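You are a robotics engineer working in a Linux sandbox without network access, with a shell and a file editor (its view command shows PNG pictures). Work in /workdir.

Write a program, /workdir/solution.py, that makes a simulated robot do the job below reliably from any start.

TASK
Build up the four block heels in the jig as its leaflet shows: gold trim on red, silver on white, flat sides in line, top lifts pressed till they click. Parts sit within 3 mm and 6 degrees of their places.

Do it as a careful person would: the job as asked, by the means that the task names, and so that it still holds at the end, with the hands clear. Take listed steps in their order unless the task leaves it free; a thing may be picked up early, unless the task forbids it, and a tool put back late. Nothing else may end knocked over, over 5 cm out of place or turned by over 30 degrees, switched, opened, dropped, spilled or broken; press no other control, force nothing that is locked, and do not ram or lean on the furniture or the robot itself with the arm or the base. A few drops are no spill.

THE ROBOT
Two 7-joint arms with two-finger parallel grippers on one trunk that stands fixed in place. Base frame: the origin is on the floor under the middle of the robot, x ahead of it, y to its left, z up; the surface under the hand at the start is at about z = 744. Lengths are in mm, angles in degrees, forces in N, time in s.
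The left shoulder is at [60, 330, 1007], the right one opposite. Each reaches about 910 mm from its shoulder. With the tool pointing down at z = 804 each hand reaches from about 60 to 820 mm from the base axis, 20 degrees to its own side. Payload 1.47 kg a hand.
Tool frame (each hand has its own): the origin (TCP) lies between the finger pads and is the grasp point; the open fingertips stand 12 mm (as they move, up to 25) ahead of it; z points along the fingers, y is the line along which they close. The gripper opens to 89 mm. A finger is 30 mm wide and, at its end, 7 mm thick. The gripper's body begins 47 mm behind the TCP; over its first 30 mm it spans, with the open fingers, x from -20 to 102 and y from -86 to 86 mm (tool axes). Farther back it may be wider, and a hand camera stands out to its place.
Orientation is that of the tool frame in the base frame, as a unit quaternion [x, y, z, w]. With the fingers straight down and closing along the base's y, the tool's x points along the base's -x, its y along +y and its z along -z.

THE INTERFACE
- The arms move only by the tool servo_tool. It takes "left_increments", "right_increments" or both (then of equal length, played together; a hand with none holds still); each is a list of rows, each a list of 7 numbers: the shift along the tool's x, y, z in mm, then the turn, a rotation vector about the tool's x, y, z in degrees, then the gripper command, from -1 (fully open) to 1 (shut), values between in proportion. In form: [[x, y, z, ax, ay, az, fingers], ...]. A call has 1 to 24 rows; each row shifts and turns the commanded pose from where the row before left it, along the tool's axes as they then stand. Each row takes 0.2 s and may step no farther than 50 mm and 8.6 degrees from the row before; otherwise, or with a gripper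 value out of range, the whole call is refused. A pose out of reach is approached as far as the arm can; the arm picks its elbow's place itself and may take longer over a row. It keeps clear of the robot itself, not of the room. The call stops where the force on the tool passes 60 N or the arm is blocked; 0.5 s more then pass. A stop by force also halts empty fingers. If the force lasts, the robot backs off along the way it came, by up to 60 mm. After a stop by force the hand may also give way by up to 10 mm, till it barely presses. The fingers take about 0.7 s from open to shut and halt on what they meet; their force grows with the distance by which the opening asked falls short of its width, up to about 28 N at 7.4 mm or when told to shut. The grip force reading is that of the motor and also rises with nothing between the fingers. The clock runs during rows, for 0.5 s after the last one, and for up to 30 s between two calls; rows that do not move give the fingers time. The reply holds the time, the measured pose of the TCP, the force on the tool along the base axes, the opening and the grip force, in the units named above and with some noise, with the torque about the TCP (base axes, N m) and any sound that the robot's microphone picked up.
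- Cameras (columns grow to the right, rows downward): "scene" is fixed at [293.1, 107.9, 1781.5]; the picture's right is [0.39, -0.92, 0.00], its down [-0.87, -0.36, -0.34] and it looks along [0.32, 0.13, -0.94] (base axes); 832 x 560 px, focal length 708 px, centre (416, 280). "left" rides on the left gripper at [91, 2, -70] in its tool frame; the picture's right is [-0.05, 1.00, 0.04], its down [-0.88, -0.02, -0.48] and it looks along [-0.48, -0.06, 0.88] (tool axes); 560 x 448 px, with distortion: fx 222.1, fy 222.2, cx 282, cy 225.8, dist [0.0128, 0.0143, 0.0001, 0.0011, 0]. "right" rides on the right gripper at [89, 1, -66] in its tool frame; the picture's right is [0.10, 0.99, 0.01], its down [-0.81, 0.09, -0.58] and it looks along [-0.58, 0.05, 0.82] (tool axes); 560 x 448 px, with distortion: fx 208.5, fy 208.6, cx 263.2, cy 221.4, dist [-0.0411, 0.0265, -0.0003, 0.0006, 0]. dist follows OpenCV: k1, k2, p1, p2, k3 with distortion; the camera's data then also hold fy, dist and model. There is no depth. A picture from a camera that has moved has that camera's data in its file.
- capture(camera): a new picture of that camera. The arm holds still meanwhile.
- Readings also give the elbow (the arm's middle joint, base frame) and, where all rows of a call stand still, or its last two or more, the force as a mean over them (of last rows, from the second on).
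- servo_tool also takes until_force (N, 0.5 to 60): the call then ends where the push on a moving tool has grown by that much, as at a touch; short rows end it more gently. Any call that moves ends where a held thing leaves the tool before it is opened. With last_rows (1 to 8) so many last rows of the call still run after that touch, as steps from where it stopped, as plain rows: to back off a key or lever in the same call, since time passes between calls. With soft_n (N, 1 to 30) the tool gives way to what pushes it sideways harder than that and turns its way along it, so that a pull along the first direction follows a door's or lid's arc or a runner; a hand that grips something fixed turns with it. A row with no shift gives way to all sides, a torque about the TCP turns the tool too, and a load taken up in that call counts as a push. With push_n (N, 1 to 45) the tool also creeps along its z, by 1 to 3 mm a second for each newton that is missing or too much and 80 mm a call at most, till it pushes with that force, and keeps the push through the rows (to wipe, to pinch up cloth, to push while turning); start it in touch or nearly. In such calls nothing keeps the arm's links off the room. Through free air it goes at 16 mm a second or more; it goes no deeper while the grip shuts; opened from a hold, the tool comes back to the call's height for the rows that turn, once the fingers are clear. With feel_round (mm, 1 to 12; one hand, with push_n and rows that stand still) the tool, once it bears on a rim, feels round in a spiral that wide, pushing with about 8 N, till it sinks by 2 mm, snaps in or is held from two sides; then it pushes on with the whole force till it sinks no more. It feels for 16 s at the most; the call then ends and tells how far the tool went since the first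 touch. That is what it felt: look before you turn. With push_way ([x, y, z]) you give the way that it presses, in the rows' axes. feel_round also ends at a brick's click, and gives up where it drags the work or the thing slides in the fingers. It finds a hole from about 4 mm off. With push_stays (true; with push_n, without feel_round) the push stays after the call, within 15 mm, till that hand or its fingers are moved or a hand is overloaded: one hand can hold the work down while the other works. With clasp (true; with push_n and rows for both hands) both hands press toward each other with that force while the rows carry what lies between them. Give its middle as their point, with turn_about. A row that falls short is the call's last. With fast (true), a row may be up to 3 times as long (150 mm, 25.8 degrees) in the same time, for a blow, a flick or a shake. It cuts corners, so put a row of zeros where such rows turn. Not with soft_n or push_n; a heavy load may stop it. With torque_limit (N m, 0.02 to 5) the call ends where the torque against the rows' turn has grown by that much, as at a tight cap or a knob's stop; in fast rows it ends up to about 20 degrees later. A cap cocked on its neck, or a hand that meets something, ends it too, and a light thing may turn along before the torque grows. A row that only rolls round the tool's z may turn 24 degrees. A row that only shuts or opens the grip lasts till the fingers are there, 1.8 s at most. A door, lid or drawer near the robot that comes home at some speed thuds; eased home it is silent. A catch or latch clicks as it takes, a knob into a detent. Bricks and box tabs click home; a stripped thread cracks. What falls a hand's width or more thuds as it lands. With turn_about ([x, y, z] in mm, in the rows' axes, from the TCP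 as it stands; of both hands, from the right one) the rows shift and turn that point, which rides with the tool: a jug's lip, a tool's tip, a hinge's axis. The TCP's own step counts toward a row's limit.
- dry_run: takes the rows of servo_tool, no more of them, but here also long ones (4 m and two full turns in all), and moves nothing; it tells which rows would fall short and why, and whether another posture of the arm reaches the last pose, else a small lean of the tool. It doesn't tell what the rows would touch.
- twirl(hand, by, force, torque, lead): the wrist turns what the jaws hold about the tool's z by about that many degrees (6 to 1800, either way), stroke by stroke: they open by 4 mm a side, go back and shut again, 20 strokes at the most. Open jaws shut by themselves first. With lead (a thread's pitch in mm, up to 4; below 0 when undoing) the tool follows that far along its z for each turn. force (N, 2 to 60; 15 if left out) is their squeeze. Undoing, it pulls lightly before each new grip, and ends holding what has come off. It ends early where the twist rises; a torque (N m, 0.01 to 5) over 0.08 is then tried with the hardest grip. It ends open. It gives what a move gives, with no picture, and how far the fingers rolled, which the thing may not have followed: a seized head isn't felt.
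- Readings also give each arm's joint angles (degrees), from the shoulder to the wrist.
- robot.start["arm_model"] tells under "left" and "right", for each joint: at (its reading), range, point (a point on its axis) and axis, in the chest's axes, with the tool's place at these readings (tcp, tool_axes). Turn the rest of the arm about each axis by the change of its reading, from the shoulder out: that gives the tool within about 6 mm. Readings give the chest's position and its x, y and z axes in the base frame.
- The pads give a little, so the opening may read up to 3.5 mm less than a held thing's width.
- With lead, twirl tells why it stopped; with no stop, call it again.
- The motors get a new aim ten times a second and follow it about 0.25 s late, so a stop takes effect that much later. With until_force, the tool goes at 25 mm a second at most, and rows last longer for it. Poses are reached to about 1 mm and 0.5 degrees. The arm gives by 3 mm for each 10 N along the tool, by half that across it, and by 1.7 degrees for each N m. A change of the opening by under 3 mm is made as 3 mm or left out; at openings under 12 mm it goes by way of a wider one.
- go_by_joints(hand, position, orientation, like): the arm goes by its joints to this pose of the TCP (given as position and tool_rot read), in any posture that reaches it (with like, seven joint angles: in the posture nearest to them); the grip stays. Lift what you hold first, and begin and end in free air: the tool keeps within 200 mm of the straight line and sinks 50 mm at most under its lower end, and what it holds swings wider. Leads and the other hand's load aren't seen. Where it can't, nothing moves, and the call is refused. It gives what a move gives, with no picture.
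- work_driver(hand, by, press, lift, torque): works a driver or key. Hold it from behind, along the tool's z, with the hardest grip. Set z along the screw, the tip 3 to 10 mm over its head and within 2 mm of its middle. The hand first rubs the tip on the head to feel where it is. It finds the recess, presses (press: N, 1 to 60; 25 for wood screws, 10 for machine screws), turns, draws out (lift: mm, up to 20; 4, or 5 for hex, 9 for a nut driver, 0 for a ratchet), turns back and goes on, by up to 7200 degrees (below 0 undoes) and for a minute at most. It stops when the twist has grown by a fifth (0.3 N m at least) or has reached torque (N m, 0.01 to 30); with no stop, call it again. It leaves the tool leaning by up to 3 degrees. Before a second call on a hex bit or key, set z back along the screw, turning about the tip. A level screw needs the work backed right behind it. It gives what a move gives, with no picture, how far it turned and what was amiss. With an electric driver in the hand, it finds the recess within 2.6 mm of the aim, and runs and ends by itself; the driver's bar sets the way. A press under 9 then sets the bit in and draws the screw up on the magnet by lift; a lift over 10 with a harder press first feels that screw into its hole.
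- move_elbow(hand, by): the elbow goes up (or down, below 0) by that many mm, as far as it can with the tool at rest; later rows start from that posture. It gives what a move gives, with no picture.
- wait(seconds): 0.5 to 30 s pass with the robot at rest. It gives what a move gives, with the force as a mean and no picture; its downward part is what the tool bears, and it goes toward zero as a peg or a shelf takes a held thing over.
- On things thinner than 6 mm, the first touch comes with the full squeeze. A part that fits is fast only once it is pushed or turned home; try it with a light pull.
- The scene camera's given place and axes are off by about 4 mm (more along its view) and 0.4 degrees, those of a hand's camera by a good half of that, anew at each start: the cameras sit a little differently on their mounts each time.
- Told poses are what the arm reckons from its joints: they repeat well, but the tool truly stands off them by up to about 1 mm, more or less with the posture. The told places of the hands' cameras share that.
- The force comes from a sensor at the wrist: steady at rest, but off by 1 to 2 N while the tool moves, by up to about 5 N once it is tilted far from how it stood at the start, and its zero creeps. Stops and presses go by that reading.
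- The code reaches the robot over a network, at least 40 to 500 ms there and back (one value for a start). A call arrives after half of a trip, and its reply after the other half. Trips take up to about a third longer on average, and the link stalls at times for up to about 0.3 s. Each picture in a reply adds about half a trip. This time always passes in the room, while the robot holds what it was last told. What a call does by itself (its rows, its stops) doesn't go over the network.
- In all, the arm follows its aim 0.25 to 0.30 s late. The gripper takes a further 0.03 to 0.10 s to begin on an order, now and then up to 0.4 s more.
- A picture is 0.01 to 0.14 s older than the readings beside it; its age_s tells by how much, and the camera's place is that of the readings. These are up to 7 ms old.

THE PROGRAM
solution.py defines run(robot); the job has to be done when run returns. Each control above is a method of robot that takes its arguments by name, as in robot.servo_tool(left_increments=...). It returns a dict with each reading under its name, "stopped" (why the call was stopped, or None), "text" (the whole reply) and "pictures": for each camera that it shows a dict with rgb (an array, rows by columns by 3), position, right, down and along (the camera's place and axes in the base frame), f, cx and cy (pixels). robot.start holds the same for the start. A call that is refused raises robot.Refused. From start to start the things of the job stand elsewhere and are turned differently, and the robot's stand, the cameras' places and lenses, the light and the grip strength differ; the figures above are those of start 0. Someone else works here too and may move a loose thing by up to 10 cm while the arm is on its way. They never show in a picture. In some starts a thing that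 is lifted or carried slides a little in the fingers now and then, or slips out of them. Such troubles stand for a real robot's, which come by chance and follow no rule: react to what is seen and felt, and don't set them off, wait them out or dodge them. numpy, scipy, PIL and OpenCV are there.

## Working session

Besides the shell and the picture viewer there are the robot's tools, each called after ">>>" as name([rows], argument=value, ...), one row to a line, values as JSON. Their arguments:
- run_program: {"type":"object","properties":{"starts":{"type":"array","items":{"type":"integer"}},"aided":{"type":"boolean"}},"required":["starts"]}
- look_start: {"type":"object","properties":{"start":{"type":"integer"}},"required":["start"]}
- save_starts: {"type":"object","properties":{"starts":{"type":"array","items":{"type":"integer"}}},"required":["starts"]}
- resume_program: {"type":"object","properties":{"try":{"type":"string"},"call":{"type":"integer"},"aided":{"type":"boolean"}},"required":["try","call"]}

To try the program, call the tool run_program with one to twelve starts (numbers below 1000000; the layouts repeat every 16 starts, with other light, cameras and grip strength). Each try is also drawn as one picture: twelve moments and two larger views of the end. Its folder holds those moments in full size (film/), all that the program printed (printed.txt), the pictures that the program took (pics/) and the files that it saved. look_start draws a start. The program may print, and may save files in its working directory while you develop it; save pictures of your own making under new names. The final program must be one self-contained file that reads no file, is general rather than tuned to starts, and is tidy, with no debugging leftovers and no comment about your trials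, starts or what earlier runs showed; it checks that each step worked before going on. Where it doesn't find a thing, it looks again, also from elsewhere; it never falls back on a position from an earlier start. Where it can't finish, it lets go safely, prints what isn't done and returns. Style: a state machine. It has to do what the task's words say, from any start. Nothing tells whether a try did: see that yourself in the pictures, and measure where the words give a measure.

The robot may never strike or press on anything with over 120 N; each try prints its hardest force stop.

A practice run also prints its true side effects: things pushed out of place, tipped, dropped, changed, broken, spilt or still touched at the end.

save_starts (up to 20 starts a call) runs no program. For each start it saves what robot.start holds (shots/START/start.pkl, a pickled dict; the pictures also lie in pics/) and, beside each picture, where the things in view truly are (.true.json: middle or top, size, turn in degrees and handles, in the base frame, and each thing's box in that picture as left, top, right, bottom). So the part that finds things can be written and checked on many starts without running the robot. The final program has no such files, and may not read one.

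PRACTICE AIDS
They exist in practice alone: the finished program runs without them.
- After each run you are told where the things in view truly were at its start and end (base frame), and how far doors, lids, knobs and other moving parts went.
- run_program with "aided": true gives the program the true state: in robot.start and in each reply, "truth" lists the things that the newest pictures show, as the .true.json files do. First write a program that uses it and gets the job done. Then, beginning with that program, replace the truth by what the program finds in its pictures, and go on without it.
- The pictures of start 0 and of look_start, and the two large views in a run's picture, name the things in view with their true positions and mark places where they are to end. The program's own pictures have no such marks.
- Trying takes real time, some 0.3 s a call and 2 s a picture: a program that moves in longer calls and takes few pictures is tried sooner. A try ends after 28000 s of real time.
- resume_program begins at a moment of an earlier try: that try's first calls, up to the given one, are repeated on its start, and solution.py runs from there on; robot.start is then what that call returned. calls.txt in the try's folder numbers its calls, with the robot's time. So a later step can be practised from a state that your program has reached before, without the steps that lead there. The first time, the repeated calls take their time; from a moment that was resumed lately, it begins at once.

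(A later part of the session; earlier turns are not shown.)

```bash
cd /workdir && cat src/35_plan.py src/40_arm.py
```

```text
# ------------------------------------------------- the bench seen from above

BENCH_LOW, BENCH_HIGH = np.array([180, -640]), np.array([1000, 920])
ROUGH_LEVEL, TALLEST, BOTTLE_HEIGHT, CAP_HEIGHT = 744.0, 250, 190, 155


def level_grid(low, high, cell, z):
    xs, ys = (np.arange(a, b, cell) for a, b in zip(low[:2], high[:2]))
    return np.stack(np.meshgrid(xs, ys, z, indexing="ij"), -1)[:, :, 0]


def offsets_within(reach, step):
    grid = level_grid((-reach, -reach), (reach + step / 2,) * 2, step, 0.0).reshape(-1, 3)
    return grid[np.linalg.norm(grid, axis=1) < reach + step / 2]


def coarseness(view, points):
    """How coarsely a view shows level things at the points; infinite where it does not."""
    sight = view.eye - points
    return np.where(view.shows(view.project(points), 8),
                    (sight * sight).sum(-1) / np.maximum(sight[..., 2], 1), np.inf)


def best_views(views, point, count):
    """The views that show a point best, but none that is much coarser than the second best."""
    ranks = np.array([coarseness(view, point) for view in views])
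    order = np.argsort(ranks)[:count]
    return [views[k] for k in order if ranks[k] < 1.8 * ranks[order[:2]].max()]


def blend(views, grid, layer, sieve=np.asarray):
    """A picture layer laid over a grid and sieved: the median of each cell's three best views."""
    ranks = np.full((3,) + grid.shape[:2], np.inf, np.float32)
    values = np.zeros_like(ranks)
    for view in views:
        rank = coarseness(view, grid)
        value = sieve(sample(np.float32(layer(view)), view.project(grid)))
        for kept_rank, kept_value in zip(ranks, values):
            better = rank < kept_rank
            kept_rank[better], rank[better] = rank[better], kept_rank[better]
            kept_value[better], value[better] = value[better], kept_value[better]
    return np.median(np.where(np.isfinite(ranks), values, values[0]), 0)


def ring(image, radius):
    """Twelve values from a ring round each cell, the lowest first."""
    steps = np.round(circle(radius, 0, corners=12)[:, :2]).astype(int)
    return np.sort([np.roll(image, step, (0, 1)) for step in steps], 0)


def holes(shade):
    """How much each cell of 2 mm looks like the hole in a heel or a trim plate."""
    shade = cv2.blur(shade, (3, 3))
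    return ring(shade, 5)[1] - shade


def blots(blackness):
    """How much each cell of 2 mm looks like the middle of a top lift."""
    blackness = cv2.blur(blackness, (3, 3))
    return np.minimum(ring(blackness, 4)[1], blackness) - ring(blackness, 14)[7]


def peaks(score, apart, count, least):
    """The grid indices of the highest peaks that lie some cells apart."""
    score, found = score.copy(), []
    while len(found) < count and score.max() > least:
        row, column = np.unravel_index(score.argmax(), score.shape)
        found.append((row, column))
        cv2.circle(score, (int(column), int(row)), round(apart), least, -1)
    return found


def oblongs(image, grid, length, width, count):
    """The poses of the oblongs (long along y) that stand out most from their surroundings."""
    cell = grid[1, 0, 0] - grid[0, 0, 0]
    span = np.arange(-round(0.62 * length / cell), round(0.62 * length / cell) + 1) * cell
    offsets = np.stack(np.meshgrid(span, span, 0, indexing="ij"), -1)[:, :, 0]
    best, turns = np.zeros((2,) + image.shape, np.float32)
    for yaw in range(-90, 90, 2):
        outside = (np.abs(carry(turn(-Z * yaw), offsets))[..., :2] - (width / 2, length / 2)).max(2)
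        inner, rim = np.clip(0.5 - outside / cell, 0, 1), 1.0 * (np.abs(outside - 14) < 10)
        score = cv2.filter2D(image, -1, inner / inner.sum() - rim / rim.sum(),
                             borderType=cv2.BORDER_REPLICATE)
        turns[score > best], best = yaw, np.maximum(best, score)
    return [upright(grid[at], turns[at]) for at in peaks(best, 0.4 * length / cell, count, 0.2)]


def cells_of(points):
    """The indices of points in a map of the bench with cells of a millimetre."""
    cells = np.clip(np.round(points[..., :2]), BENCH_LOW, BENCH_HIGH - 1) - BENCH_LOW
    return tuple(np.moveaxis(cells.astype(int), -1, 0))


def heights_of(things, level):
    """A map of how high the things stand above the bench."""
    heights = np.zeros(BENCH_HIGH - BENCH_LOW, np.uint8)
    for thing in things:
        corners = thing.corners
        feet = level_grid(np.floor(corners.min(0)), corners.max(0), 1, level).reshape(-1, 3)
        tops = thing.shape.exits(*(carry(inverse(thing.pose), feet + Z * z) for z in (0, TALLEST)))
        heights[cells_of(feet)] = np.maximum(heights[cells_of(feet)], np.round(tops * TALLEST))
    return heights


class Relief:
    """What stands on the bench, for telling how much room the hand has."""

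    MARGINS = np.array([-1, 0, 1, 2, 3, 5, 8, 12, 18, 26, 36])

    def __init__(self, heights, level):
        self.level = level
        layers = itertools.accumulate(np.diff(self.MARGINS[1:]), grown, initial=heights)
        self.layers = np.stack(list(layers), -1)

    def room(self, points):
        """How far a cloud of points is from anything as high as they are; -1 if inside it."""
        free = self.layers[cells_of(points)] < points[..., 2:] - self.level
        return self.MARGINS[free.all(-2).sum(-1)]


# ------------------------------------------------------------------- arms

TOOL_DOWN = np.diag([1.0, -1.0, -1.0, 1.0])
LEAST_HOLD = 4.0
WIDEST_SWING = 70, 90, 180, 90, 110, 90, 150
WRIST_ROLLS = np.radians(np.arange(-110, 111))
WRIST_SIDES = np.column_stack([np.cos(WRIST_ROLLS), np.sin(WRIST_ROLLS)])
BALL = unit(box_points([((-1, 1),) * 3], 0.7))
FOREARM_BALLS = (0, 75), (110, 58), (220, 62)


class Arm:
    """One arm with its gripper and camera; readings is shared by both arms."""

    def __init__(self, robot, side, readings):
        self.robot, self.side, self.readings = robot, side, readings
        self.model = robot.start["arm_model"][side]
        self.chest = np.array(robot.start["chest position"])
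        points, axes, tool = self.chain(np.zeros(7))
        self.shoulder, self.sense = points[1], np.sign(axes[0][2])
        self.upper_arm, self.forearm = (points[3] - points[1])[::2], (points[5] - points[3])[::2]
        self.wrist_offset, self.hand_length = np.abs(place_of(tool) - points[5])[::2]
        self.errors = np.zeros(len(ERROR_LEEWAY))
        self.camera = inverse(self.pose) @ View(robot.start["pictures"][side], self.errors).pose
        self.aim, self.grip, self.tare = self.pose, -1.0, np.zeros(3)
        self.hold, self.clicks = None, 0

    @property
    def pose(self):
        pose = shift(*self.readings[self.side + "_position"])
        pose[:3, :3] = Rotation.from_quat(self.readings[self.side + "_tool_rot"]).as_matrix()
        return self.correction @ pose

    @property
    def correction(self):
        """The shift from where the arm reckons its tool to be to where it is."""
        return shift(*self.errors[6:])

    @property
    def gap(self):
        return self.readings[self.side + "_finger_gap"]

    @property
    def holding(self):
        return self.hold is not None and self.gap > LEAST_HOLD

    @property
    def force(self):
        return self.readings[self.side + "_force"] - self.tare

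    @property
    def joints(self):
        return np.array(self.readings[self.side + "_joint angles"])

    def chain(self, joints):
        """The joints' points and axes, and the tool's pose, at these joint angles."""
        motion, points, axes = shift(*self.chest), [], []
        for angle, at, point, axis in zip(joints, *map(self.model.get, ("at", "point", "axis"))):
            points.append(carry(motion, point))
            axes.append(motion[:3, :3] @ axis)
            pivot = shift(*point)
            motion = motion @ pivot @ turn(unit(axis) * (angle - at)) @ inverse(pivot)
        tool = shift(*self.model["tcp"])
        tool[:3, :3] = np.transpose(self.model["tool_axes"])
        return np.array(points), np.array(axes), motion @ tool

    def posture(self, pose):
        """Elbow-up joint angles for a pose, and how much farther the arm could stretch.

        The wrist lies beside the tool's axis, on the side where its hinge fits the forearm.
        """
        down = pose[:3, 2]
        neck = place_of(pose) - self.hand_length * down - self.shoulder
        ahead = unit(np.cross(down, (-neck[1], neck[0], 0)))
        left = np.cross(ahead, down)
        outward, hinge = WRIST_SIDES @ (ahead, left), WRIST_SIDES @ (left, -ahead)
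        x, y, z = (neck - self.wrist_offset * outward).T
        span, swing = np.sqrt(x * x + y * y + z * z), np.arctan2(y, x)
        upper, fore = norm(self.upper_arm), norm(self.forearm)
        near, far = (np.arccos(np.clip((a * a + span * span - b * b) / (2 * a * span), -1, 1))
                     for a, b in ((upper, fore), (fore, upper)))
        shoulder = np.arccos(z / span) - near - math.atan2(*self.upper_arm)
        pitch = np.arccos(z / span) + far - math.atan2(*self.forearm)
        along = np.column_stack([np.sin(pitch) * np.cos(swing), np.sin(pitch) * np.sin(swing),
                                 np.cos(pitch)])
        misfit = np.abs((along * hinge).sum(1))
        k = np.argmin(misfit + 0.1 * np.abs(WRIST_ROLLS))
        across = np.array([-math.sin(swing[k]), math.cos(swing[k]), 0])
        joints = np.degrees([swing[k], shoulder[k], 0, pitch[k] - shoulder[k],
                             math.atan2(np.cross(across, hinge[k]) @ along[k], across @ hinge[k]),
                             math.atan2(along[k] @ outward[k], along[k] @ down),
                             math.atan2(-outward[k] @ pose[:3, 1], outward[k] @ pose[:3, 0])])
        joints[::2] *= self.sense
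        return joints, upper + fore - span[k] if misfit[k] < 0.07 else -1.0

    def reaches(self, pose, spare=14):
        joints, stretch = self.posture(pose)
        return (stretch > spare and joints[0] < 74 and joints[3] < 160 and -30 < joints[5] < 150
                and abs(joints[4]) < (100 if joints[5] > 14 else 45) and abs(joints[6]) < 168)

    def bulk(self, pose, gap):
        """Points all over the hand, the wrist and the forearm with the tool at a pose."""
        points, axes, _ = self.chain(self.posture(pose)[0])
        back = axes[4] * np.sign(axes[4] @ (points[3] - points[5]))
        hand = hand_points(round(gap), tuple(place_of(self.camera)))
        return np.vstack([carry(pose, hand)] + [points[5] + length * back + radius * BALL
                                                for length, radius in FOREARM_BALLS])

    def azimuth(self, point):
        return bearing(point[:2] - self.shoulder[:2])

    def call(self, control, **arguments):
        reply = getattr(self.robot, control)(**arguments)
        self.readings.update(reply)
        self.clicks += bool(re.search("heard:.*(snap|click)", reply["text"]))
        return reply

    def rows(self, rows, **options):
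        rows = [[*map(float, row), self.grip] for row in rows]
        return self.call("servo_tool", **{self.side + "_increments": rows}, **options)

    def swing(self, pose, joints, halvings=3):
        """Go to a pose and a posture by the joints; a wide or refused swing is halved."""
        if np.all(np.abs(joints - self.joints) < WIDEST_SWING) or not halvings:
            try:
                return self.swing_once(pose, joints)
            except self.robot.Refused as refusal:
                if not halvings:
                    raise Trouble(f"the {self.side} arm finds no way") from refusal
        middle = (self.joints + joints) / 2
        self.swing(self.chain(middle)[2], middle, halvings - 1)
        return self.swing(pose, joints, halvings - 1)

    def swing_once(self, pose, joints):
        told = inverse(self.correction) @ pose
        reply = self.call("go_by_joints", hand=self.side, position=place_of(told).tolist(),
                          orientation=Rotation.from_matrix(told[:3, :3]).as_quat().tolist(),
                          like=joints.tolist())
        if reply["stopped"] or norm(place_of(self.pose - pose)) > 8:
            self.aim = self.pose
            raise Trouble(f"the {self.side} arm was stopped on its way: {reply['stopped']}")
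        self.aim, self.tare = pose, self.tare + self.force

    def slide(self, pose, stride=30.0, pause=0, **options):
        """Go to a pose along a straight line; returns the last reply."""
        start = self.aim
        way, twist = place_of(pose) - place_of(start), turn_of(inverse(start) @ pose)
        count = max(1, math.ceil(norm(way) / stride), math.ceil(norm(twist) / 7))
        rows = [[*(way / count) @ (start @ turn(twist * k / count))[:3, :3], *twist / count]
                for k in range(count)] + [[0] * 6] * pause
        self.aim = pose
        for first in range(0, len(rows), 24):
            reply = self.rows(rows[first:first + 24], **options)
            if reply["stopped"]:
                gone = (place_of(self.pose) - place_of(start)) @ unit(way)
                self.aim = moved_to(start, place_of(start) + gone * unit(way))
                if norm(twist) > 0.5 or norm(place_of(self.aim) - place_of(self.pose)) > 3:
                    self.aim = self.pose
                break
        return reply

    def nudge(self, way, **options):
        return self.slide(shift(*way) @ self.aim, **options)

    def close_in(self, pose, heights):
        """Come down to a pose by stages, making up for each miss; False if it meets something."""
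        for height in heights:
            if self.slide(shift(z=height) @ pose, 4, until_force=5)["stopped"]:
                return False
            miss, twist = place_of(self.pose - self.aim), turn_of(inverse(self.aim) @ self.pose)
            self.aim = shift(*miss[:2] / 2) @ self.aim @ turn(twist / 2)
        return True

    def sink_to(self, z, stride=1.5):
        """Go straight down to a height, or till the tool touches."""
        self.nudge(Z * (z - self.aim[2, 3]), stride=stride, until_force=4)

    def press(self, force):
        """Press straight down till it clicks or the force is reached.

        A pressing arm strains outward, so each step draws it in by what the wrist feels.
        """
        inward = unit((self.shoulder - place_of(self.pose)) * (1, 1, 0))
        start, clicks = self.aim, self.clicks
        for _ in range(30):
            reply = self.nudge(-2.5 * Z + 0.6 * inward + 0.12 * self.force * (1, 1, 0), pause=1)
            if (reply["stopped"] or self.clicks > clicks or self.force[2] > force
                    or place_of(start - self.pose)[2] > 8):
                break
        self.slide(start, 4)

    def feel_round(self, width, force):
        """Feel round on a rim for the way down."""
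        self.rows([[0] * 6] * 2, push_n=force, feel_round=width,
                  push_way=(-Z @ self.aim[:3, :3]).tolist())
        self.ease()

    def tap_round(self, z):
        """Tap round on a rim, without dragging it, till the tool gets down to a height."""
        over = shift(z=2.5) @ self.aim
        for offset in np.vstack([circle(1.1, 0, corners=6), circle(2.1, 0, corners=11)]):
            self.nudge(Z * (over[2, 3] - self.aim[2, 3]))
            self.slide(shift(*offset) @ over)
            self.sink_to(z - 1.5)
            if self.pose[2, 3] < z or not self.holding:
                break

    def ease(self):
        """Give way till the tool hardly bears on anything."""
        for _ in range(12):
            self.aim = self.pose
            if norm(self.force) < 1.8:
                break
            self.nudge(self.force * (0.15, 0.15, 0.35), stride=4, pause=1)

    def open_to(self, gap):
        self.grip = float(np.clip(1 - 2 * gap / FULL_GAP, -1, 1))
        return self.rows([[0] * 6] * 2)

    def picture(self):
        view = View(self.robot.capture(camera=self.side)["pictures"][self.side], self.errors)
        view.mask_hand(self.correction @ view.told @ inverse(self.camera), self.gap)
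        return view
```

```bash
cd /workdir && cat src/50_grasp.py src/60_move.py
```

```text
# ---------------------------------------------------------- choosing grasps

CARRYING, TIPPING, SEATING = range(3)
LEANS = (0, 8, -8, 16, -16, 25, -25, LIFT_TILT, -LIFT_TILT)
CORNER_HOLDS = (*((0, aside) for aside in (0, 11, -11, 12.5, -12.5)),
                (15, -6.5), (-15, 6.5), (15, -23), (-15, 23), (30, -2), (-30, 2),
                *itertools.product((45, 55, 62), (-1, 3, 7)))
GRIP_POINTS = {"heel": [(-2, 0, 24)], "keeper": [(0, y, 12) for y in (0, 105, -105)],
               "tube": [(0, 0, TUBE_LENGTH - 6)], "trim": [(0, 0, 4)], "lift": [(0, 0, 4)]}
RELAY_COST, DEAD_END_COST = 6, 40


@dataclasses.dataclass
class Grasp:
    """The tool's pose in a part's frame, the part's width there, and what the hold is good for."""

    tool: np.ndarray
    width: float
    opening: float
    cost: float
    good_for: int = SEATING
    on_floor: bool = False


@dataclasses.dataclass
class Plan:
    """An arm takes a part so and brings it to a goal, which is its seat if the plan is final."""

    arm: Arm
    grasp: Grasp
    goal: np.ndarray
    final: bool
    cost: float


def pinch(point, yaw, lean, width, inset=7.0):
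    """The tool's pose with the edge of its fingertips through a point.

    When the tool leans, the point lies inset from the fingertips' lower corner.
    """
    aside = np.sign(lean) * (FINGER_HALF_WIDTH - inset)
    return upright(point, yaw) @ turn(-Y * lean) @ shift(aside, 0, tip_reach(width)) @ TOOL_DOWN


def usual_grasps(kind, scale):
    """The ways of holding a part from its upper side."""
    if kind == "tube":
        width, top = 2 * TUBE_RADIUS * scale, TUBE_LENGTH * scale
        return [Grasp(pinch(Z * (top - 13 + abs(lean) / 9), yaw, lean, width, 13), width, 21,
                      abs(lean) / 20) for yaw in range(0, 360, 20) for lean in LEANS[:8]]
    if kind == "keeper":
        width, thickness = KEEPER_WIDTH * scale, (KEEPER_HEIGHT - KEEPER_FEET) * scale
        grasps = []
        for yaw, gap, spare in itertools.product((90, -90), (0, 1, -1), (12, 6)):
            spot, cost = shift(y=gap * NEST_PITCH * scale), 1.5 * abs(gap) + 4 / spare
            grasps += [Grasp(spot @ shift(z=5 + abs(roll) / 6) @ turn(Y * roll)
                             @ pinch((0, 0, 0), yaw, 0, width), width, width + spare,
                             cost + abs(roll) / 4, CARRYING if roll else SEATING)
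                       for roll in (0, 6, -6, 12, -12, 18, -18)]
            grasps += [Grasp(spot @ shift(z=KEEPER_HEIGHT * scale - thickness / 2) @ turn(Y * roll)
                             @ pinch((0, 0, 0), yaw, 0, thickness), thickness, thickness + spare,
                             cost, TIPPING) for roll in (90, -90)]
        return grasps
    width = 2 * scale * {"heel": 19.0, "trim": TRIM_RADIUS, "lift": 16.2}[kind]
    grasps = []
    for yaw, lean, spare in itertools.product((0, 90, 180, 270), LEANS, (14, 7)):
        height = {"heel": 26 * scale, "trim": 1.8 + abs(lean) / 8.5, "lift": 1.8}[kind]
        if kind != "trim" or height < 5:
            grasps.append(Grasp(pinch(Z * height, yaw, lean, width), width, width + spare,
                                abs(lean) / (10 if kind == "trim" else 25) + 4 / spare))
        if kind == "lift":
            grasps.append(Grasp(pinch(Z * 4.5, yaw, lean, width, 3), width, width + spare,
                                abs(lean) / 25 + 4 / spare + 2))
    return grasps


def bite(points):
    """How wide a part is between the pads, and how likely it is to slip from them.

    The points lie all over its edges, in the tool's axes and from its fingertips.
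    """
    depths = np.minimum(FINGER_HALF_WIDTH - np.abs(points[:, 0]), -points[:, 2])
    held, near = points[depths > 1.5], points[depths > -4]
    if len(held) < 4 or np.ptp(near[:, 1]) > np.ptp(held[:, 1]) + 2.5:
        return 0.0, math.inf
    width = np.ptp(held[:, 1])
    one, other = (held[np.abs(held[:, 1] - end) < 0.5, ::2]
                  for end in (held[:, 1].min(), held[:, 1].max()))
    slant = np.linalg.norm(one[:, None] - other, axis=2).min() / max(width, 1)
    return width, np.ptp(near[:, 1]) - width + 8 * slant if slant < 0.55 else math.inf


def makeshift_grasps(part, scale):
    """The ways of taking a part as it lies, mostly between the fingertips' corners."""
    axes = part.pose[:3, :3]
    outline = np.vstack([part.corners, carry(part.pose, part.shape.edges[:, 0])])
    heading = bearing(axes[:, 2]) if 15 < tilt_of(part.pose) < 165 else yaw_of(part.pose)
    grasps = []
    for point, yaw, (lean, aside) in itertools.product(GRIP_POINTS[part.kind], range(0, 360, 10),
                                                       CORNER_HOLDS):
        frame = upright(carry(part.pose, scale * np.array(point)), heading + yaw)
        local = carry(inverse(frame), outline)
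        low, high = local.min(0), local.max(0)
        tips = aside, (low[1] + high[1]) / 2, max(low[2] + 1.2, -14 if part.kind == "lift" else -8)
        width, risk = bite(carry(inverse(pinch(tips, 0, lean, 0, 0)), local) - Z * tip_reach(0))
        closing = np.abs(frame[:3, 1] @ axes)[:2]
        square = (norm(closing) if tilt_of(part.pose) > 60 else closing.max()) > 0.98
        if not (math.isfinite(risk) and high[1] - low[1] < width + 7 < 77):
            continue
        good_for = SEATING if part.kind == "tube" and lean > 50 else TIPPING
        grasps += [Grasp(inverse(part.pose) @ frame @ pinch(tips, 0, lean, width, 0), width,
                         width + spare, 3 + risk + abs(lean) / 25 + (abs(aside) > 10) + 4 / spare,
                         good_for if square else CARRYING, on_floor=tips[2] < low[2] + 2)
                   for spare in (14, 7)]
    return grasps


def strain(arm, tool, gaps, relief, least=1):
    """How awkward a pose of the tool is; infinite where it is out of reach or has no room."""
    if not (arm.reaches(tool, 5) and arm.reaches(shift(z=60) @ tool, 8)):
        return math.inf
    room = min(relief.room(arm.bulk(tool, gap)) for gap in gaps)
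    if room < least:
        return math.inf
    joints, stretch = arm.posture(tool)
    return (4 / max(room, 0.5) + (180 - tilt_of(tool)) / 40 + (joints[6] / 170) ** 2
            + (joints[4] / 80) ** 2 + (joints[5] < 14) + 12 / stretch + 1.5 * max(14 - stretch, 0))


class Planner:
    """Finds the next move of one part: into its seat, or to where it is easier to take.

    A toppled part is tipped up by a quarter turn at a time; only a tube needs no tipping.
    Poses of the tool like those that have failed to get the part are shunned.
    """

    def __init__(self, bench, arms, part, seat, failed):
        self.bench, self.arms, self.part, self.seat, self.failed = bench, arms, part, seat, failed
        self.relief = bench.relief(without=part)
        self.toppled = tilt_of(part.pose) > 60 and part.kind != "tube"

    def lying_cost(self, arm, grasp, pose, least=1):
        tool = pose @ grasp.tool
        failures = sum(norm(place_of(tool - other)) < 30 and norm((tool - other)[:3, :3]) < 0.5
                       for other in self.failed)
        return grasp.cost + 6 * failures + strain(arm, tool, (grasp.opening, grasp.width),
                                                  self.relief, least)

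    def clears_bench(self, arm, grasp, pose):
        return arm.bulk(pose @ grasp.tool, grasp.width)[:, 2].min() > self.bench.level

    def seating(self, arm, grasp):
        """The cost and the pose of the easiest way round in which the part can be seated."""
        step = {"tube": 30, "keeper": 180}.get(self.part.kind, 360)
        above = shift(z={"keeper": 45, "tube": 15, "lift": 8}.get(self.part.kind, 1))
        seats = [self.seat @ turn(Z * yaw) for yaw in range(0, 360, step)]
        costs = [1.5 * strain(arm, above @ seat @ grasp.tool, [grasp.width + 8], self.relief)
                 if grasp.good_for == SEATING else math.inf for seat in seats]
        return min(costs), seats[np.argmin(costs)]

    def tipping(self, arm, grasp):
        """The cost and the pose of the easiest place at which the part can be set down tipped."""
        least, best = math.inf, None
        for cost, pose in self.tipped_stopovers if grasp.good_for >= TIPPING else ():
            if cost + 1 > least or not self.clears_bench(arm, grasp, pose):
                break
            cost += strain(arm, pose @ grasp.tool, [grasp.opening], self.relief, 3)
            if cost < least:
                least, best = cost, pose
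        return least, best

    def tipped_stopovers(self):
        """Where the part could rest on its next face toward upright."""
        kind, pose, tilt = self.part.kind, self.part.pose, tilt_of(self.part.pose)
        side, up = {"heel": (HEEL_SIDE_TILT, 0), "keeper": (90, 41)}.get(kind, (87, LIFT_TILT))
        if tilt > 170:
            return self.stopovers(turn(-Y * side))[:600]
        hinge = unit(np.cross(pose[:3, 2], Z))
        return self.stopovers(turn(hinge * (tilt - (side if tilt > 112 else up))) @ pose)[:600]

    def stopovers(self, attitude):
        """The costs and the poses in which the part could lie so on the mat, the handiest first."""
        if self.part.kind == "lift" and tilt_of(attitude) < 15:
            attitude = turn(-Y * LIFT_TILT)
        rest = self.part.shape.grounded(attitude)
        spots = level_grid(BENCH_LOW, BENCH_HIGH, 15, self.bench.level).reshape(-1, 3)
        spots = spots[grown(self.bench.top, -60)[cells_of(spots)] > 0]
        detours = (np.linalg.norm(spots - self.part.place, axis=1) / 250
                   + np.linalg.norm(spots - place_of(self.seat), axis=1) / 170)
        outline = carry(rest, self.part.shape.edges[::3, 0]) * [1, 1, 0] + 3 * Z
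        found = []
        for yaw in range(0, 360, 10 if self.part.kind == "keeper" else 30):
            rooms = self.relief.room(spots[:, None] + carry(turn(Z * yaw), outline))
            found += [(detour + 30 / room, spot, yaw)
                      for spot, detour, room in zip(spots, detours, rooms) if room >= 12]
        found.sort(key=lambda item: item[0])
        return [(cost, upright(spot, yaw) @ rest)
                for cost, spot, yaw in found[:400] + found[400::7]]

    def resting_place(self, arm, grasp):
        """Where the arm can lay the part down as it holds it."""
        poses = (pose for _, pose in self.stopovers(self.part.pose)
                 if math.isfinite(self.lying_cost(arm, grasp, pose, 5)))
        return next(poses, self.part.pose)

    def best(self):
        """The cheapest plan, if there is any; either end of a lying tube may be its top."""
        part, plan = self.part, self.cheapest()
        if part.kind == "tube" and tilt_of(part.pose) > 60:
            pose = part.pose
            part.pose = pose @ shift(z=TUBE_LENGTH * self.bench.scale) @ turn(X * 180)
            plan, part.pose = min((plan, pose), (self.cheapest(), part.pose),
                                  key=lambda way: way[0].cost)
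        return plan if math.isfinite(plan.cost) else None

    def cheapest(self):
        part, scale = self.part, self.bench.scale
        holds = list(itertools.product(
            self.arms, usual_grasps(part.kind, scale) + makeshift_grasps(part, scale)))
        picks = np.array([self.lying_cost(*hold, part.pose) for hold in holds])
        ending = self.tipping if self.toppled else self.seating
        endings, goals = zip(*(ending(*hold) for hold in holds))
        k = np.argmin(picks + endings)
        plan = Plan(*holds[k], goals[k], not self.toppled, picks[k] + endings[k])

        stopovers = self.stopovers(part.pose)[:1500]
        seconds = sorted((ending + grasp.cost, k)
                         for k, (ending, (arm, grasp)) in enumerate(zip(endings, holds))
                         for _, pose in stopovers[:1]
                         if math.isfinite(ending) and self.clears_bench(arm, grasp, pose))
        for cost, pose in stopovers:
            if cost + RELAY_COST + picks.min() + min(*endings, DEAD_END_COST) >= plan.cost:
                break
            onward = min([DEAD_END_COST] + [self.lying_cost(*holds[k], pose, 3) + endings[k]
                                            for _, k in seconds[:8]])
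            for k in np.argsort(picks)[:4]:
                total = cost + picks[k] + self.lying_cost(*holds[k], pose) + onward
                if total < plan.cost:
                    plan = Plan(*holds[k], pose, False, total)
        note("cost", round(plan.cost, 1))
        return plan

    def shove(self):
        """An arm and the poses of its shut fingers that swing an end of the keeper off the jig."""
        pose, half = self.part.pose, KEEPER_LENGTH / 2 * self.bench.scale
        side = np.sign((self.part.place - self.bench.jig.place) @ pose[:3, 0])
        least, best = math.inf, None
        for arm, end, yaw, push in itertools.product(self.arms, (1, -1), (0, 180), (32, 24, 16)):
            stops = [pose @ pinch((side * out, end * (half + off), 3), yaw, 0, 0)
                     for out, off in ((9, 13), (9, 4), (9 + push, 4 - push))]
            swing = turn(-Z * side * end * math.degrees(push / half / 2))
            swung = pose @ shift(y=-end * (half + push + 3)) @ swing @ shift(0, end * half, 3)
            cost = sum(strain(arm, stop, [0], self.relief) for stop in stops) + 100 / push
            if cost < least and self.relief.room(carry(swung, self.part.shape.edges[:, 0])) >= 0:
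                least, best = cost, (arm, stops)
        return best


# ------------------------------------------------- moving about and looking

class Hands:
    """Both arms: one works over the bench while the other waits at its side."""

    def __init__(self, robot, bench):
        readings = dict(robot.start)
        self.arms = [Arm(robot, side, readings) for side in ("left", "right")]
        self.bench = bench

    @property
    def clicks(self):
        return sum(arm.clicks for arm in self.arms)

    def way_is_clear(self, arm, stops, relief, load):
        def room(pose):
            points = np.vstack([arm.bulk(pose, arm.gap), carry(pose, load)])
            return relief.room(points - 12 * Z)

        needed = min(18, room(stops[0]) - 4, room(stops[-1]) - 4)
        postures = [arm.joints] + [arm.posture(stop)[0] for stop in stops[1:]]
        legs = [np.linspace(start, end, 3 + int(np.abs(end - start).max() / 2))[1:-1]
                for start, end in zip(postures, postures[1:])]
        return all(room(arm.chain(joints)[2]) >= max(needed, 0) for joints in np.vstack(legs))

    def raised(self, arm, pose, height, load):
        """The pose with all of the hand over a height, drawn in as far as the reach asks."""
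        lowest = np.vstack([arm.bulk(pose, arm.gap), carry(pose, load)])[:, 2].min()
        pose = shift(z=max(0, self.bench.level + height - lowest)) @ pose
        for _ in range(20):
            if arm.posture(pose)[1] < 8:
                pose = shift(*10 * unit((arm.shoulder - place_of(pose))[:2])) @ pose
        return pose

    def travel(self, arm, pose, held=None):
        """Bring a hand to a pose by the lowest clear way; from or to a high place, stay high."""
        relief = self.bench.relief(without=held)
        load = carry(arm.hold, held.shape.edges[::2, 0]) if held else np.zeros((1, 3))
        high = max(arm.pose[2, 3], pose[2, 3]) > self.bench.level + TALLEST + 50
        for height in [0, 70, 100, 140] * (not high) + [BOTTLE_HEIGHT + 15, TALLEST + 25]:
            stops = [arm.pose] + [self.raised(arm, end, height, load) for end in (arm.pose, pose)]
            stops = [stop for stop, then in zip(stops[1:], stops[2:] + [pose])
                     if min(norm(place_of(stop - other)) for other in (then, stops[0])) > 5]
            if self.way_is_clear(arm, [arm.pose, *stops, pose], relief, load):
                break
        for stop in stops + [pose]:
            arm.swing(stop, arm.posture(stop)[0])

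    def park(self, arm):
        side = np.sign(arm.shoulder[1])
        pose = upright(arm.shoulder + (90, 350 * side, 75), 75 * side) @ TOOL_DOWN
        if norm(place_of(arm.pose - pose)) > 30:
            self.travel(arm, pose)

    def go(self, arm, pose, held=None):
        for other in self.arms:
            if other is not arm:
                self.park(other)
        self.travel(arm, pose, held)

    def nearest(self, point):
        """The arm that gets at a point best; the one that is out already has a lead."""
        return min(self.arms, key=lambda arm: norm(point - arm.shoulder)
                   + 0.15 * norm(point - place_of(arm.pose)))

    def look(self, arm, point, distance, spin=0, lean=0, held=None):
        """A picture of a point, from as near the wished side as the arm can get."""
        relief = self.bench.relief(without=held)
        changes = itertools.product((0, 40, 80, 130, 190), range(-lean, 45 - lean, 5),
                                    (0, 25, -25, 50, -50))
        for farther, leaner, turned in sorted(changes, key=lambda c: np.abs(c) @ (1, 3, 2)):
            pose = (upright(point, arm.azimuth(point)) @ turn(-Y * (lean + leaner))
                    @ turn(Z * (spin + turned)) @ shift(z=distance + farther) @ TOOL_DOWN)
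            if arm.reaches(pose) and relief.room(arm.bulk(pose, arm.gap) - 25 * Z) >= 26:
                self.go(arm, pose, held)
                return arm.picture()
        raise Trouble(f"the {arm.side} hand cannot look at {np.round(point)}")

    def survey(self, aside):
        """Pictures of the whole bench, from over everything that stands on it."""
        views, height = [], ROUGH_LEVEL + TALLEST + 40
        for arm in self.arms:
            if self.bench.jig is None and arm.pose[2, 3] < height:
                arm.nudge(Z * (height - arm.pose[2, 3]))
        for arm, columns in zip(self.arms, ((160, 400, 640), (-320, -80))):
            for k, y in enumerate(columns):
                for x in (450, 740)[::(-1) ** k]:
                    eye = np.array([x, y]) - aside
                    pose = turn(Z * arm.azimuth(eye)) @ turn(-Y * 24) @ TOOL_DOWN
                    point = *(eye - place_of(pose @ arm.camera)[:2]), height
                    self.go(arm, moved_to(pose, point))
                    views.append(arm.picture())
        return views
```

```bash
cd /workdir && cat src/37_bench.py
```

```text
# ------------------------------------------------------ what is on the bench

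SURE_SCORE, SURE_SHARE, SEEN_SHARE = 0.34, 0.64, 0.52
KIT_SPREAD = 450
ERROR_LEEWAY = [2, 2, 3, 0.25, 0.25, 0.25, 1, 1]
COUNTS = {"tube rack": 1, "lift rack": 1, "keeper": 1, "heel": 4, "tube": 4, "trim": 4, "lift": 4}
TRIM_FOR = {"red": "gold", "white": "silver"}
STEADY_TILTS = {"heel": (0, HEEL_SIDE_TILT, 180), "tube": (0, 90), "trim": (0, 90),
                "lift": (90, 180)}
ASKEW_TILTS = {"heel": range(10, 180, 20), "tube": (8, 25, 45, 65, 80), "trim": range(10, 90, 17),
               "lift": range(10, 180, 20)}
# A flat side's distance from the bore, half length, widest turn, and change of colour at its foot.
FLAT_SIDES = {"heel": (HEEL_FOOT, 18, 10, (0, 1, 0)),
              "trim": (TRIM_RADIUS, 13.5, 35, (1, -0.5, -0.5))}


def clarity(kind):
    """How clearly a kind of part shows its edges; the tubes mirror what is round them."""
    return 0.72 if kind == "tube" else 1.0


def blue(view):
    return np.float32(view.blueness > 0.3)


def red(view):
    return np.uint8(view.tint[..., 0] < -0.35)


def votes(views, points, layer=lambda view: view.mat):
    """In how many views each point lies on a layer, and how many views show it at all."""
    hits = shown = 0
    for view in views:
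        pixels = view.project(points)
        shown = shown + view.shows(pixels)
        hits = hits + (view.shows(pixels) & (sample(layer(view), pixels) > 0))
    return hits, shown


def bottles(views, grid):
    """The cells where no mat shows under a red cap; a bottle's foot may look like the mat."""
    bare, shown = votes(views, grid)
    solid = bare < 0.75 * shown
    for height in (90, 110):
        solid &= votes(views, grid + Z * height)[0] == 0
    caps = votes(views, grid + Z * CAP_HEIGHT, red)[0] > 0
    return grown(grown(np.uint8(solid), -5) & grown(np.uint8(caps), 3), 5) > 0


def warmth(views, points, percent):
    """How red or golden the warmest few of some points are in most of the best views."""
    return -np.median([np.percentile(sample(view.blueness, view.project(points)), percent)
                       for view in best_views(views, points.mean(0), 5)])


class Bench:
    """What the robot knows of the jig, the parts and the other things."""

    def __init__(self):
        self.scale, self.level = 1.0, ROUGH_LEVEL
        self.jig, self.labels, self.things, self.doubts = None, [], [], []
        self.top = np.ones(BENCH_HIGH - BENCH_LOW, np.uint8)
        self.carved = self.clutter = self.top * TALLEST
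        self.usual_oddities = 0.0

    def all_of(self, kind):
        return [thing for thing in self.things if thing.kind == kind]

    def lacks(self, kind, colour=None):
        """Whether some of a kind are not known; where they come in colours, half have each."""
        known = sum(colour in (None, thing.colour) for thing in self.all_of(kind))
        return known < COUNTS[kind] / (2 if colour else 1)

    def relief(self, without=None):
        things = [thing for thing in self.things if thing is not without]
        return Relief(np.maximum(self.clutter, heights_of(things, self.level)), self.level)

    def screens(self, thing):
        """The bodies that may hide some of a thing."""
        low, high = thing.corners.min(0) - (50, 50, -1), thing.corners.max(0) + 50
        return [other.body for other in self.things if other is not thing
                and np.all((other.corners.max(0) > low) & (other.corners.min(0) < high))]

    def overlaps(self, thing):
        """Whether a thing would reach well into a known one."""
        edges = thing.shape.edges[:, 0]
        core = carry(thing.pose, (edges + edges.mean(0)) / 2)
        return any(shape.holds(carry(inverse(pose), core)).mean() > 0.1
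                   for shape, pose in self.screens(thing))

    def nest(self, number):
        return self.jig.pose @ shift(y=(1.5 - number) * NEST_PITCH * self.scale)

    # The jig.

    def set_jig(self, values):
        self.scale, self.level = values[4], values[2] - JIG_THICKNESS * values[4]
        self.jig = Thing("jig", self.scale, upright(values[:3], values[3]))
        self.things = [self.jig]

    def find_jig(self, views):
        grid = level_grid(BENCH_LOW, BENCH_HIGH, 4, self.level + JIG_THICKNESS / 2)
        grey = blend(views, grid, lambda view: (1 - view.mat) * (np.abs(view.blueness) < 0.35))
        offsets = np.vstack([offsets_within(15, 2.5) + Z * z for z in range(-20, 25, 4)])
        found = []
        for plate, scale in itertools.product(oblongs(grey, grid, 350, 110, 2),
                                              np.arange(0.9, 1.16, 0.05)):
            near = best_views(views, place_of(plate), 3)
            poses = [plate @ turn(Z * yaw) @ shift(6) for yaw in (-2, 0, 2, 178, 180, 182)]
            if len(near) > 1:
                score, pose = search(near, SHAPES["jig"].scaled(scale), poses, offsets)[0]
                found.append((score, [*place_of(pose), yaw_of(pose), scale]))
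        if not found or max(found)[0] < 0.28:
            raise Trouble("the jig is not in sight")
        self.set_jig(max(found)[1])

    def calibrate(self, views, arms, height_leeway=12.0):
        """Fit the jig's place and size together with the errors of the arms and their cameras."""
        def sightings(values):
            self.set_jig(values)
            for arm, errors in zip(arms, np.split(values[5:], len(arms))):
                arm.errors[:] = errors
            return [(view, *self.jig.body) for view in views]

        adjust(sightings, [*self.jig.place, yaw_of(self.jig.pose), self.scale,
                           *np.ravel([arm.errors for arm in arms])],
               [6, 6, height_leeway, 1, 0.03] + ERROR_LEEWAY * len(arms), (7, 5, 4, 3, 2, 2))

    def read_labels(self, views):
        """The labels of the red nests are red."""
        rim = self.scale * np.array([(x, y, 0) for y in (-18, 18)
                                     for x in np.linspace(LABEL_X[0] + 2, LABEL_X[1] - 2, 4)])
        redness = [warmth(views, carry(self.nest(k), rim), 40) for k in range(4)]
        note("hue", "labels", np.round(redness, 2))
        self.labels = ["red" if hue > np.median(redness) else "white" for hue in redness]

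    # The other things.

    def carve(self, views):
        """Map the bench top and how high things may stand: it is free where the mat shows."""
        grid = level_grid(BENCH_LOW + 1.5, BENCH_HIGH, 4, self.level)
        heights = np.full(grid.shape[:2], TALLEST, np.uint8)
        for height in (0, 1, 6, 12, 18, 25, 32, 40, 50, 60, 75, 90, 110, 130, 150, 175, 200):
            bare, shown = votes(views, grid[heights == TALLEST] + Z * height)
            free = (bare > 1) | ((bare > 0) & (shown < 4) & (height > 0))
            heights[heights == TALLEST] = np.where(free, height, TALLEST)
        heights[bottles(views, grid)] = TALLEST
        self.carved = np.kron(heights, np.ones((4, 4), np.uint8))
        mat = cv2.findNonZero(grown(np.uint8(self.carved == 0), -10))
        if mat is None:
            raise Trouble("the bench is not in sight")
        self.top = cv2.fillConvexPoly(np.zeros_like(self.carved), cv2.convexHull(mat), 1)
        self.map_clutter()

    def map_clutter(self):
        """Map what else stands there: wide things are leaning leaflets, slim ones bottles."""
        heights = self.carved
        heights[(self.top == 0) | (grown(heights_of(self.things, self.level), 5) > 0)] = 0
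        leaflets = grown(grown(np.uint8(heights > 40), -50), 75) > 0
        slopes = np.where(leaflets, 2 * np.cumsum(leaflets & (heights > 0), 0), BOTTLE_HEIGHT)
        tall = grown(grown(np.uint8((heights > 100) & ~leaflets), -6), 26)
        heights = grown(grown(np.uint8(np.minimum(heights, slopes)), -9), 11)
        self.clutter = np.maximum(heights, tall * BOTTLE_HEIGHT)

    def oddities(self, views):
        """A map of the edges that no known thing accounts for, with cells of 4 mm."""
        bodies = [carry(thing.pose, body) for thing in self.things[1:]
                  for body in thing.shape.bodies]

        @functools.cache
        def odd_edges(view):
            edges = (view.edge_maps.max(0) > 181) | (view.edge_maps.min(0) < 75)
            odd = 255 * np.uint8(edges & ~view.cover(bodies, 3))
            for pixel in edge_pixels(view, *self.jig.body)[1]:
                cv2.circle(odd, np.round(pixel).astype(int), 4, 0, -1)
            return cv2.GaussianBlur(odd, (0, 0), 3)

        grids = [level_grid(BENCH_LOW, BENCH_HIGH, 4, self.level + z) for z in (6, 20, 34, 48)]
        maps = [blend(views, grid, odd_edges, lambda odd: cv2.blur(odd, (3, 3))) for grid in grids]
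        odd = cv2.GaussianBlur(np.max(maps, 0) / 255, (0, 0), 1.8)
        return np.maximum(odd - 0.5 * ring(odd, 10)[-2], 0) * self.top[cells_of(grids[0])]

    def odd_spots(self, views, point, span):
        """The places round a point where most has changed since the first survey."""
        grid = level_grid(BENCH_LOW, BENCH_HIGH, 4, self.level)
        nearness = 1 / (1 + ((grid - point)[..., :2] ** 2).sum(2) / span ** 2)
        change = np.float32((self.oddities(views) - 0.8 * self.usual_oddities) * nearness)
        return [grid[at] for at in peaks(change, 5 + span / 60, 5, 0.03)]

    # The parts.

    def match(self, kind, views, poses, reach, askew=False):
        """The score and the thing that fit the pictures best near some poses, if any does."""
        thing = Thing(kind, self.scale, poses[0])
        views, screens = best_views(views, thing.place, 5), self.screens(thing)
        if len(views) < 2:
            return None
        rocking = 8 if askew else 3 if kind == "lift" else 0.1
        leeway = 3, 3, 2 if askew else 0.5, rocking, rocking, 10
        if askew and kind != "tube":
            coarse = [view.halved for view in views[:3]]
            offsets = np.vstack([offsets_within(reach + 5, 2.5) + Z * z for z in (0, 4, 8)])
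            poses, reach = [refit(coarse, thing.shape, pose, leeway, (3, 2, 2), screens)[0]
                            for _, pose in search(coarse, thing.shape, poses, offsets)[:60]], 0
        guesses = search(views[:4], thing.shape, poses, offsets_within(reach, 1.5))
        fits = [refit(views, thing.shape, pose, leeway, (3, 2, 2), screens)
                for _, pose in guesses[:25 if askew else 6]]
        fits = [pose for pose, share in fits if share > SURE_SHARE * clarity(kind)]
        far_out = max(0, norm(thing.place - self.jig.place) - KIT_SPREAD)
        needed = (SURE_SCORE + min(far_out / 2000, 0.08)) * clarity(kind) - 0.04 * askew
        for score, pose in search(views, thing.shape, fits, np.zeros((1, 3)), screens):
            thing.pose = pose
            if score > needed and not self.overlaps(thing):
                thing.colour = self.colour_of(thing, views)
                return score - 0.04 * askew, thing
        return None

    def colour_of(self, thing, views):
        """A gold plate that glares white still shows its colour in its hole."""
        if thing.kind == "heel":
            flank = carry(thing.pose, circle(HEEL_TOP, HEEL_HEIGHT / 4) * self.scale)
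            return "red" if warmth(views, flank, 25) > 0.55 else "white"
        if thing.kind == "trim":
            face = carry(thing.pose, offsets_within(12, 1) + Z * TRIM_HEIGHT * self.scale)
            return "gold" if warmth(views, face, 5) > 0.4 else "silver"
        return None

    def oblongs_of(self, kind, views, layer, height, count):
        """The poses of a long thing, its top at a height, that fit the oblongs of its colour."""
        size = np.ptp(SHAPES[kind].corners, axis=0) * self.scale
        grid = level_grid(BENCH_LOW, BENCH_HIGH, 4, self.level + height * self.scale)
        image = blend(views, grid, layer) * self.top[cells_of(grid)]
        return [top @ shift(z=-size[2]) for top in oblongs(image, grid, size[1], size[0], count)]

    def match_oblongs(self, kind, views, layer, count):
        """The matches of a long thing that lies flat on the bench."""
        for pose in self.oblongs_of(kind, views, layer, SHAPES[kind].corners[:, 2].max(), count):
            yield self.match(kind, views, [pose @ turn(Z * yaw) for yaw in range(-2, 3)], 8)

    def match_fallen_keeper(self, views):
        """The matches of the keeper on its side, propped up or on top of other things."""
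        middle = shift(z=0.6 * KEEPER_HEIGHT * self.scale)
        for height in range(8, 70, 10):
            for flat in self.oblongs_of("keeper", views, blue, height, 1):
                for rolls in ((0, 25, -25), (90,), (-90,)):
                    turns = itertools.product((-2, 0, 2), range(-10, 11, 2), rolls)
                    match = self.match("keeper", views, [
                        flat @ middle @ turn(Z * yaw) @ turn(X * pitch) @ turn(Y * roll)
                        @ inverse(middle) for yaw, pitch, roll in turns], 3, askew=True)
                    if match:
                        pose = match[1].pose @ shift(y=self.keeper_offset(match[1].pose, views))
                        yield self.match("keeper", views, [pose], 0, askew=True)

    def keeper_offset(self, pose, views):
        """How far along its length from a pose the keeper's colour is seen."""
        steps, evidence = np.arange(-320, 321), 0
        top = pose[2, 0] * KEEPER_WIDTH / 2, 0, (0.6 + 0.4 * pose[2, 2]) * KEEPER_HEIGHT
        line = carry(pose, np.outer(steps, Y) + self.scale * np.array(top))
        for view in views:
            pixels = view.project(line)
            evidence = evidence + view.shows(pixels) * sample(blue(view) - view.mat, pixels)
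        covered = np.convolve(evidence, np.ones(round(KEEPER_LENGTH * self.scale)), "same")
        return steps[np.argmax(covered - 0.2 * np.abs(steps))]

    def rests(self, kind):
        """The ways in which a part lies at the origin, grouped by the height of its top."""
        if kind != "lift":
            return [(HEIGHTS[kind], [np.eye(4)])]
        tilted = [shift(z=9.5 * self.scale) @ turn(LIFT_TILT * carry(turn(Z * way), Y))
                  for way in (180, 93, -93, 45, -45, 0)]
        racked = shift(z=LIFT_RACK[2] * self.scale)
        overturned = shift(z=LIFT_HEIGHT * self.scale) @ turn(180 * X)
        return [(15.0, tilted), (LIFT_RACK[2] + LIFT_HEIGHT, [racked]), (LIFT_HEIGHT, [overturned])]

    def match_rounds(self, kind, views):
        """The matches of a heel or a trim plate at dark holes, or of a lift at black spots."""
        parts = [thing for thing in self.things if thing.kind in HEIGHTS]
        taken = grown(heights_of(parts, self.level), 5) | grown(self.clutter, -30)
        for height, rests in self.rests(kind):
            grid = level_grid(BENCH_LOW, BENCH_HIGH, 2, self.level + height * self.scale)
            if kind == "lift":
                marks, reach = blend(views, grid, lambda view: view.blackness, blots), 12
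            else:
                marks, reach = blend(views, grid, lambda view: view.shade, holes), 4
            for at in peaks(marks * (self.top * (taken == 0))[cells_of(grid)], 12, 36, 0.12):
                poses = [upright((*grid[at][:2], self.level), yaw) @ shift(*-5 * rest[:2, 2]) @ rest
                         for yaw in range(0, 360, 15) for rest in rests]
                yield self.match(kind, views, poses, reach)

    def match_fallen(self, kind, views, spot):
        """The matches of a part that rests or leans anyhow on whatever there is round a spot."""
        heights = heights_of(self.things, self.level)[cells_of(spot + offsets_within(18, 1))]
        floors = list(self.level + np.flatnonzero(np.bincount(heights) > 120))
        if kind == "tube" and heights.any():
            floors.append(self.jig.place[2] + NEST_HEIGHT * self.scale)
        shape, step = SHAPES[kind].scaled(self.scale), 10 if kind == "tube" else 20
        groups = [([tilt], False) for tilt in STEADY_TILTS[kind]] + [(ASKEW_TILTS[kind], True)]
        for floor, (tilts, askew) in itertools.product(floors, groups):
            spins = range(0, 360, 360 if kind == "tube" else 24 if askew else 90)
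            poses = []
            for tilt, spin in itertools.product(tilts, spins):
                rest = shape.grounded(turn(Y * tilt) @ turn(Z * spin))
                ways = np.arange(0, 360, step / math.sin(math.radians(tilt)) if askew else step)
                poses += [upright((*spot[:2], floor), way) @ rest for way in ways]
            yield self.match(kind, views, poses, 15, askew)

    def racked_tubes(self, racks):
        """The tubes as they stand in full racks."""
        feet = [self.scale * np.array([0, hole * TUBE_PITCH, TUBE_OVER_BENCH - TUBE_LENGTH])
                for hole in np.arange(-1.5, 2)]
        return [Thing("tube", self.scale, rack.pose @ shift(*foot))
                for rack in racks for foot in feet]

    def holds_tubes(self, rack, views):
        views, offsets = best_views(views, rack.place, 5), offsets_within(1, 0.5)
        return np.mean([search(views, tube.shape, [tube.pose], offsets, [rack.body])[0][0]
                        for tube in self.racked_tubes([rack])]) > 0.12

    def tube_mouth(self, view, point):
        """Where the top of an upright tube is seen from near by at a point; None if it is not."""
        spot, contrast = dark_spot(view, point, (TUBE_BORE + 0.3) * self.scale)
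        return spot if contrast > 0.3 and norm(view.eye - point) < view.focal[0] else None

    def find(self, kind, views, spots=()):
        """Add the best matches of a kind till all are known; at the spots one may have fallen."""
        if not self.lacks(kind):
            return
        if kind == "keeper":
            matches = [*self.match_oblongs(kind, views, blue, 3),
                       *(self.match_fallen_keeper(views) if spots else ())]
        elif "rack" in kind:
            matches = [match for match in self.match_oblongs(kind, views, lambda view: view.wood, 8)
                       if match and (kind != "tube rack" or self.holds_tubes(match[1], views))]
        elif kind == "tube":
            matches = [(1, tube) for tube in self.racked_tubes(self.all_of("tube rack"))
                       if not self.overlaps_kin(tube) and self.see_again(tube, views)]
        else:
            matches = self.match_rounds(kind, views)
        found = list(filter(None, matches))
        for rank, spot in enumerate(spots if kind in ASKEW_TILTS else (), 1):
            matches = list(filter(None, self.match_fallen(kind, views, spot)))
            found += [(score - 0.02 * rank, thing) for score, thing in matches]
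            if any(score > (SURE_SCORE + 0.06) * clarity(kind) for score, _ in matches):
                break
        found.sort(key=lambda match: norm(match[1].place - self.jig.place) / 3000 - match[0])
        for _, thing in found:
            doubts = sum(norm(thing.place - place) < 10 for place in self.doubts)
            if self.lacks(kind, thing.colour) and not self.overlaps_kin(thing) and doubts < 3:
                self.things.append(thing)
        if kind == "tube rack":
            self.things += self.racked_tubes(self.all_of(kind))
        self.map_clutter()

    def overlaps_kin(self, thing):
        """Whether one of its kind is known at a thing's place."""
        width = np.ptp(thing.shape.corners[:, 0])
        return any(norm((other.place - thing.place)[:2]) < 0.7 * width
                   for other in self.all_of(thing.kind))

    def see_again(self, thing, views, reach=6, yaws=(0, -8, 8)):
        """Bring a thing's pose up to date; tells whether it is still about where it was."""
        if thing.kind == "tube" and tilt_of(thing.pose) < 15:
            top = carry(thing.pose, Z * TUBE_LENGTH * self.scale)
            mouths = [self.tube_mouth(view, top) for view in best_views(views, top, 3)]
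            mouths = [mouth for mouth in mouths if mouth is not None]
            thing.pose = shift(*np.mean(mouths or [top], 0) - top) @ thing.pose
            note("seen", thing, thing.pose, len(mouths), views[-1])
            return bool(mouths)
        screens, offsets = self.screens(thing), offsets_within(reach, 0.75)
        if thing.kind == "keeper" and not views[0].shows(views[0].project(thing.corners), 4).all():
            offsets = np.outer(np.arange(-reach, reach + 0.1, 0.75), np.cross(thing.pose[:3, 1], Z))
        poses = [moved_to(turn(Z * yaw) @ thing.pose, thing.place) for yaw in yaws]
        _, pose = search(views, thing.shape, poses, offsets, screens)[0]
        rocking = 2 if 15 < tilt_of(pose) < 60 else 0.05
        leeway = 1.5, 1.5, 0.05 + rocking / 20, rocking, rocking, 5
        pose, share = refit(views, thing.shape, pose, leeway, (3, 2, 2), screens)
        note("seen", thing, pose, share, views[-1])
        if share < SEEN_SHARE * clarity(thing.kind):
            return False
        thing.pose = pose
        return thing.kind != "keeper" or abs(self.keeper_offset(pose, views)) < 12

    def see_flat_side(self, part, view):
        """Bring up to date how a covered part is turned; tells whether that can be seen.

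        A heel's foot is darker than the jig beside it.  A plate's flat side mirrors the
        keeper, so that it is less red than the heel under its edge.
        """
        flat, half, most, colour = FLAT_SIDES[part.kind]
        edge = self.scale * np.linspace((-flat, -half, 0), (-flat, half, 0), 28)
        edges = edge + np.arange(-3.5, 3.6, 0.125)[:, None, None] * X
        across = 1.2 * X * norm(view.eye - part.place) / view.focal[0]

        def contrast(pose):
            inside, outside = (np.log(sample(view.rgb, view.project(carry(pose, line))) + 12)
                               for line in (edges + across, edges - across))
            return ((outside - inside) @ colour).mean(1).max()

        pose = max((part.pose @ turn(Z * yaw) for yaw in np.arange(-most, most, 0.5)), key=contrast)
        note("seen", part, pose, contrast(pose), view)
        if contrast(pose) < 0.1:
            return False
        part.pose = pose
        return True
```

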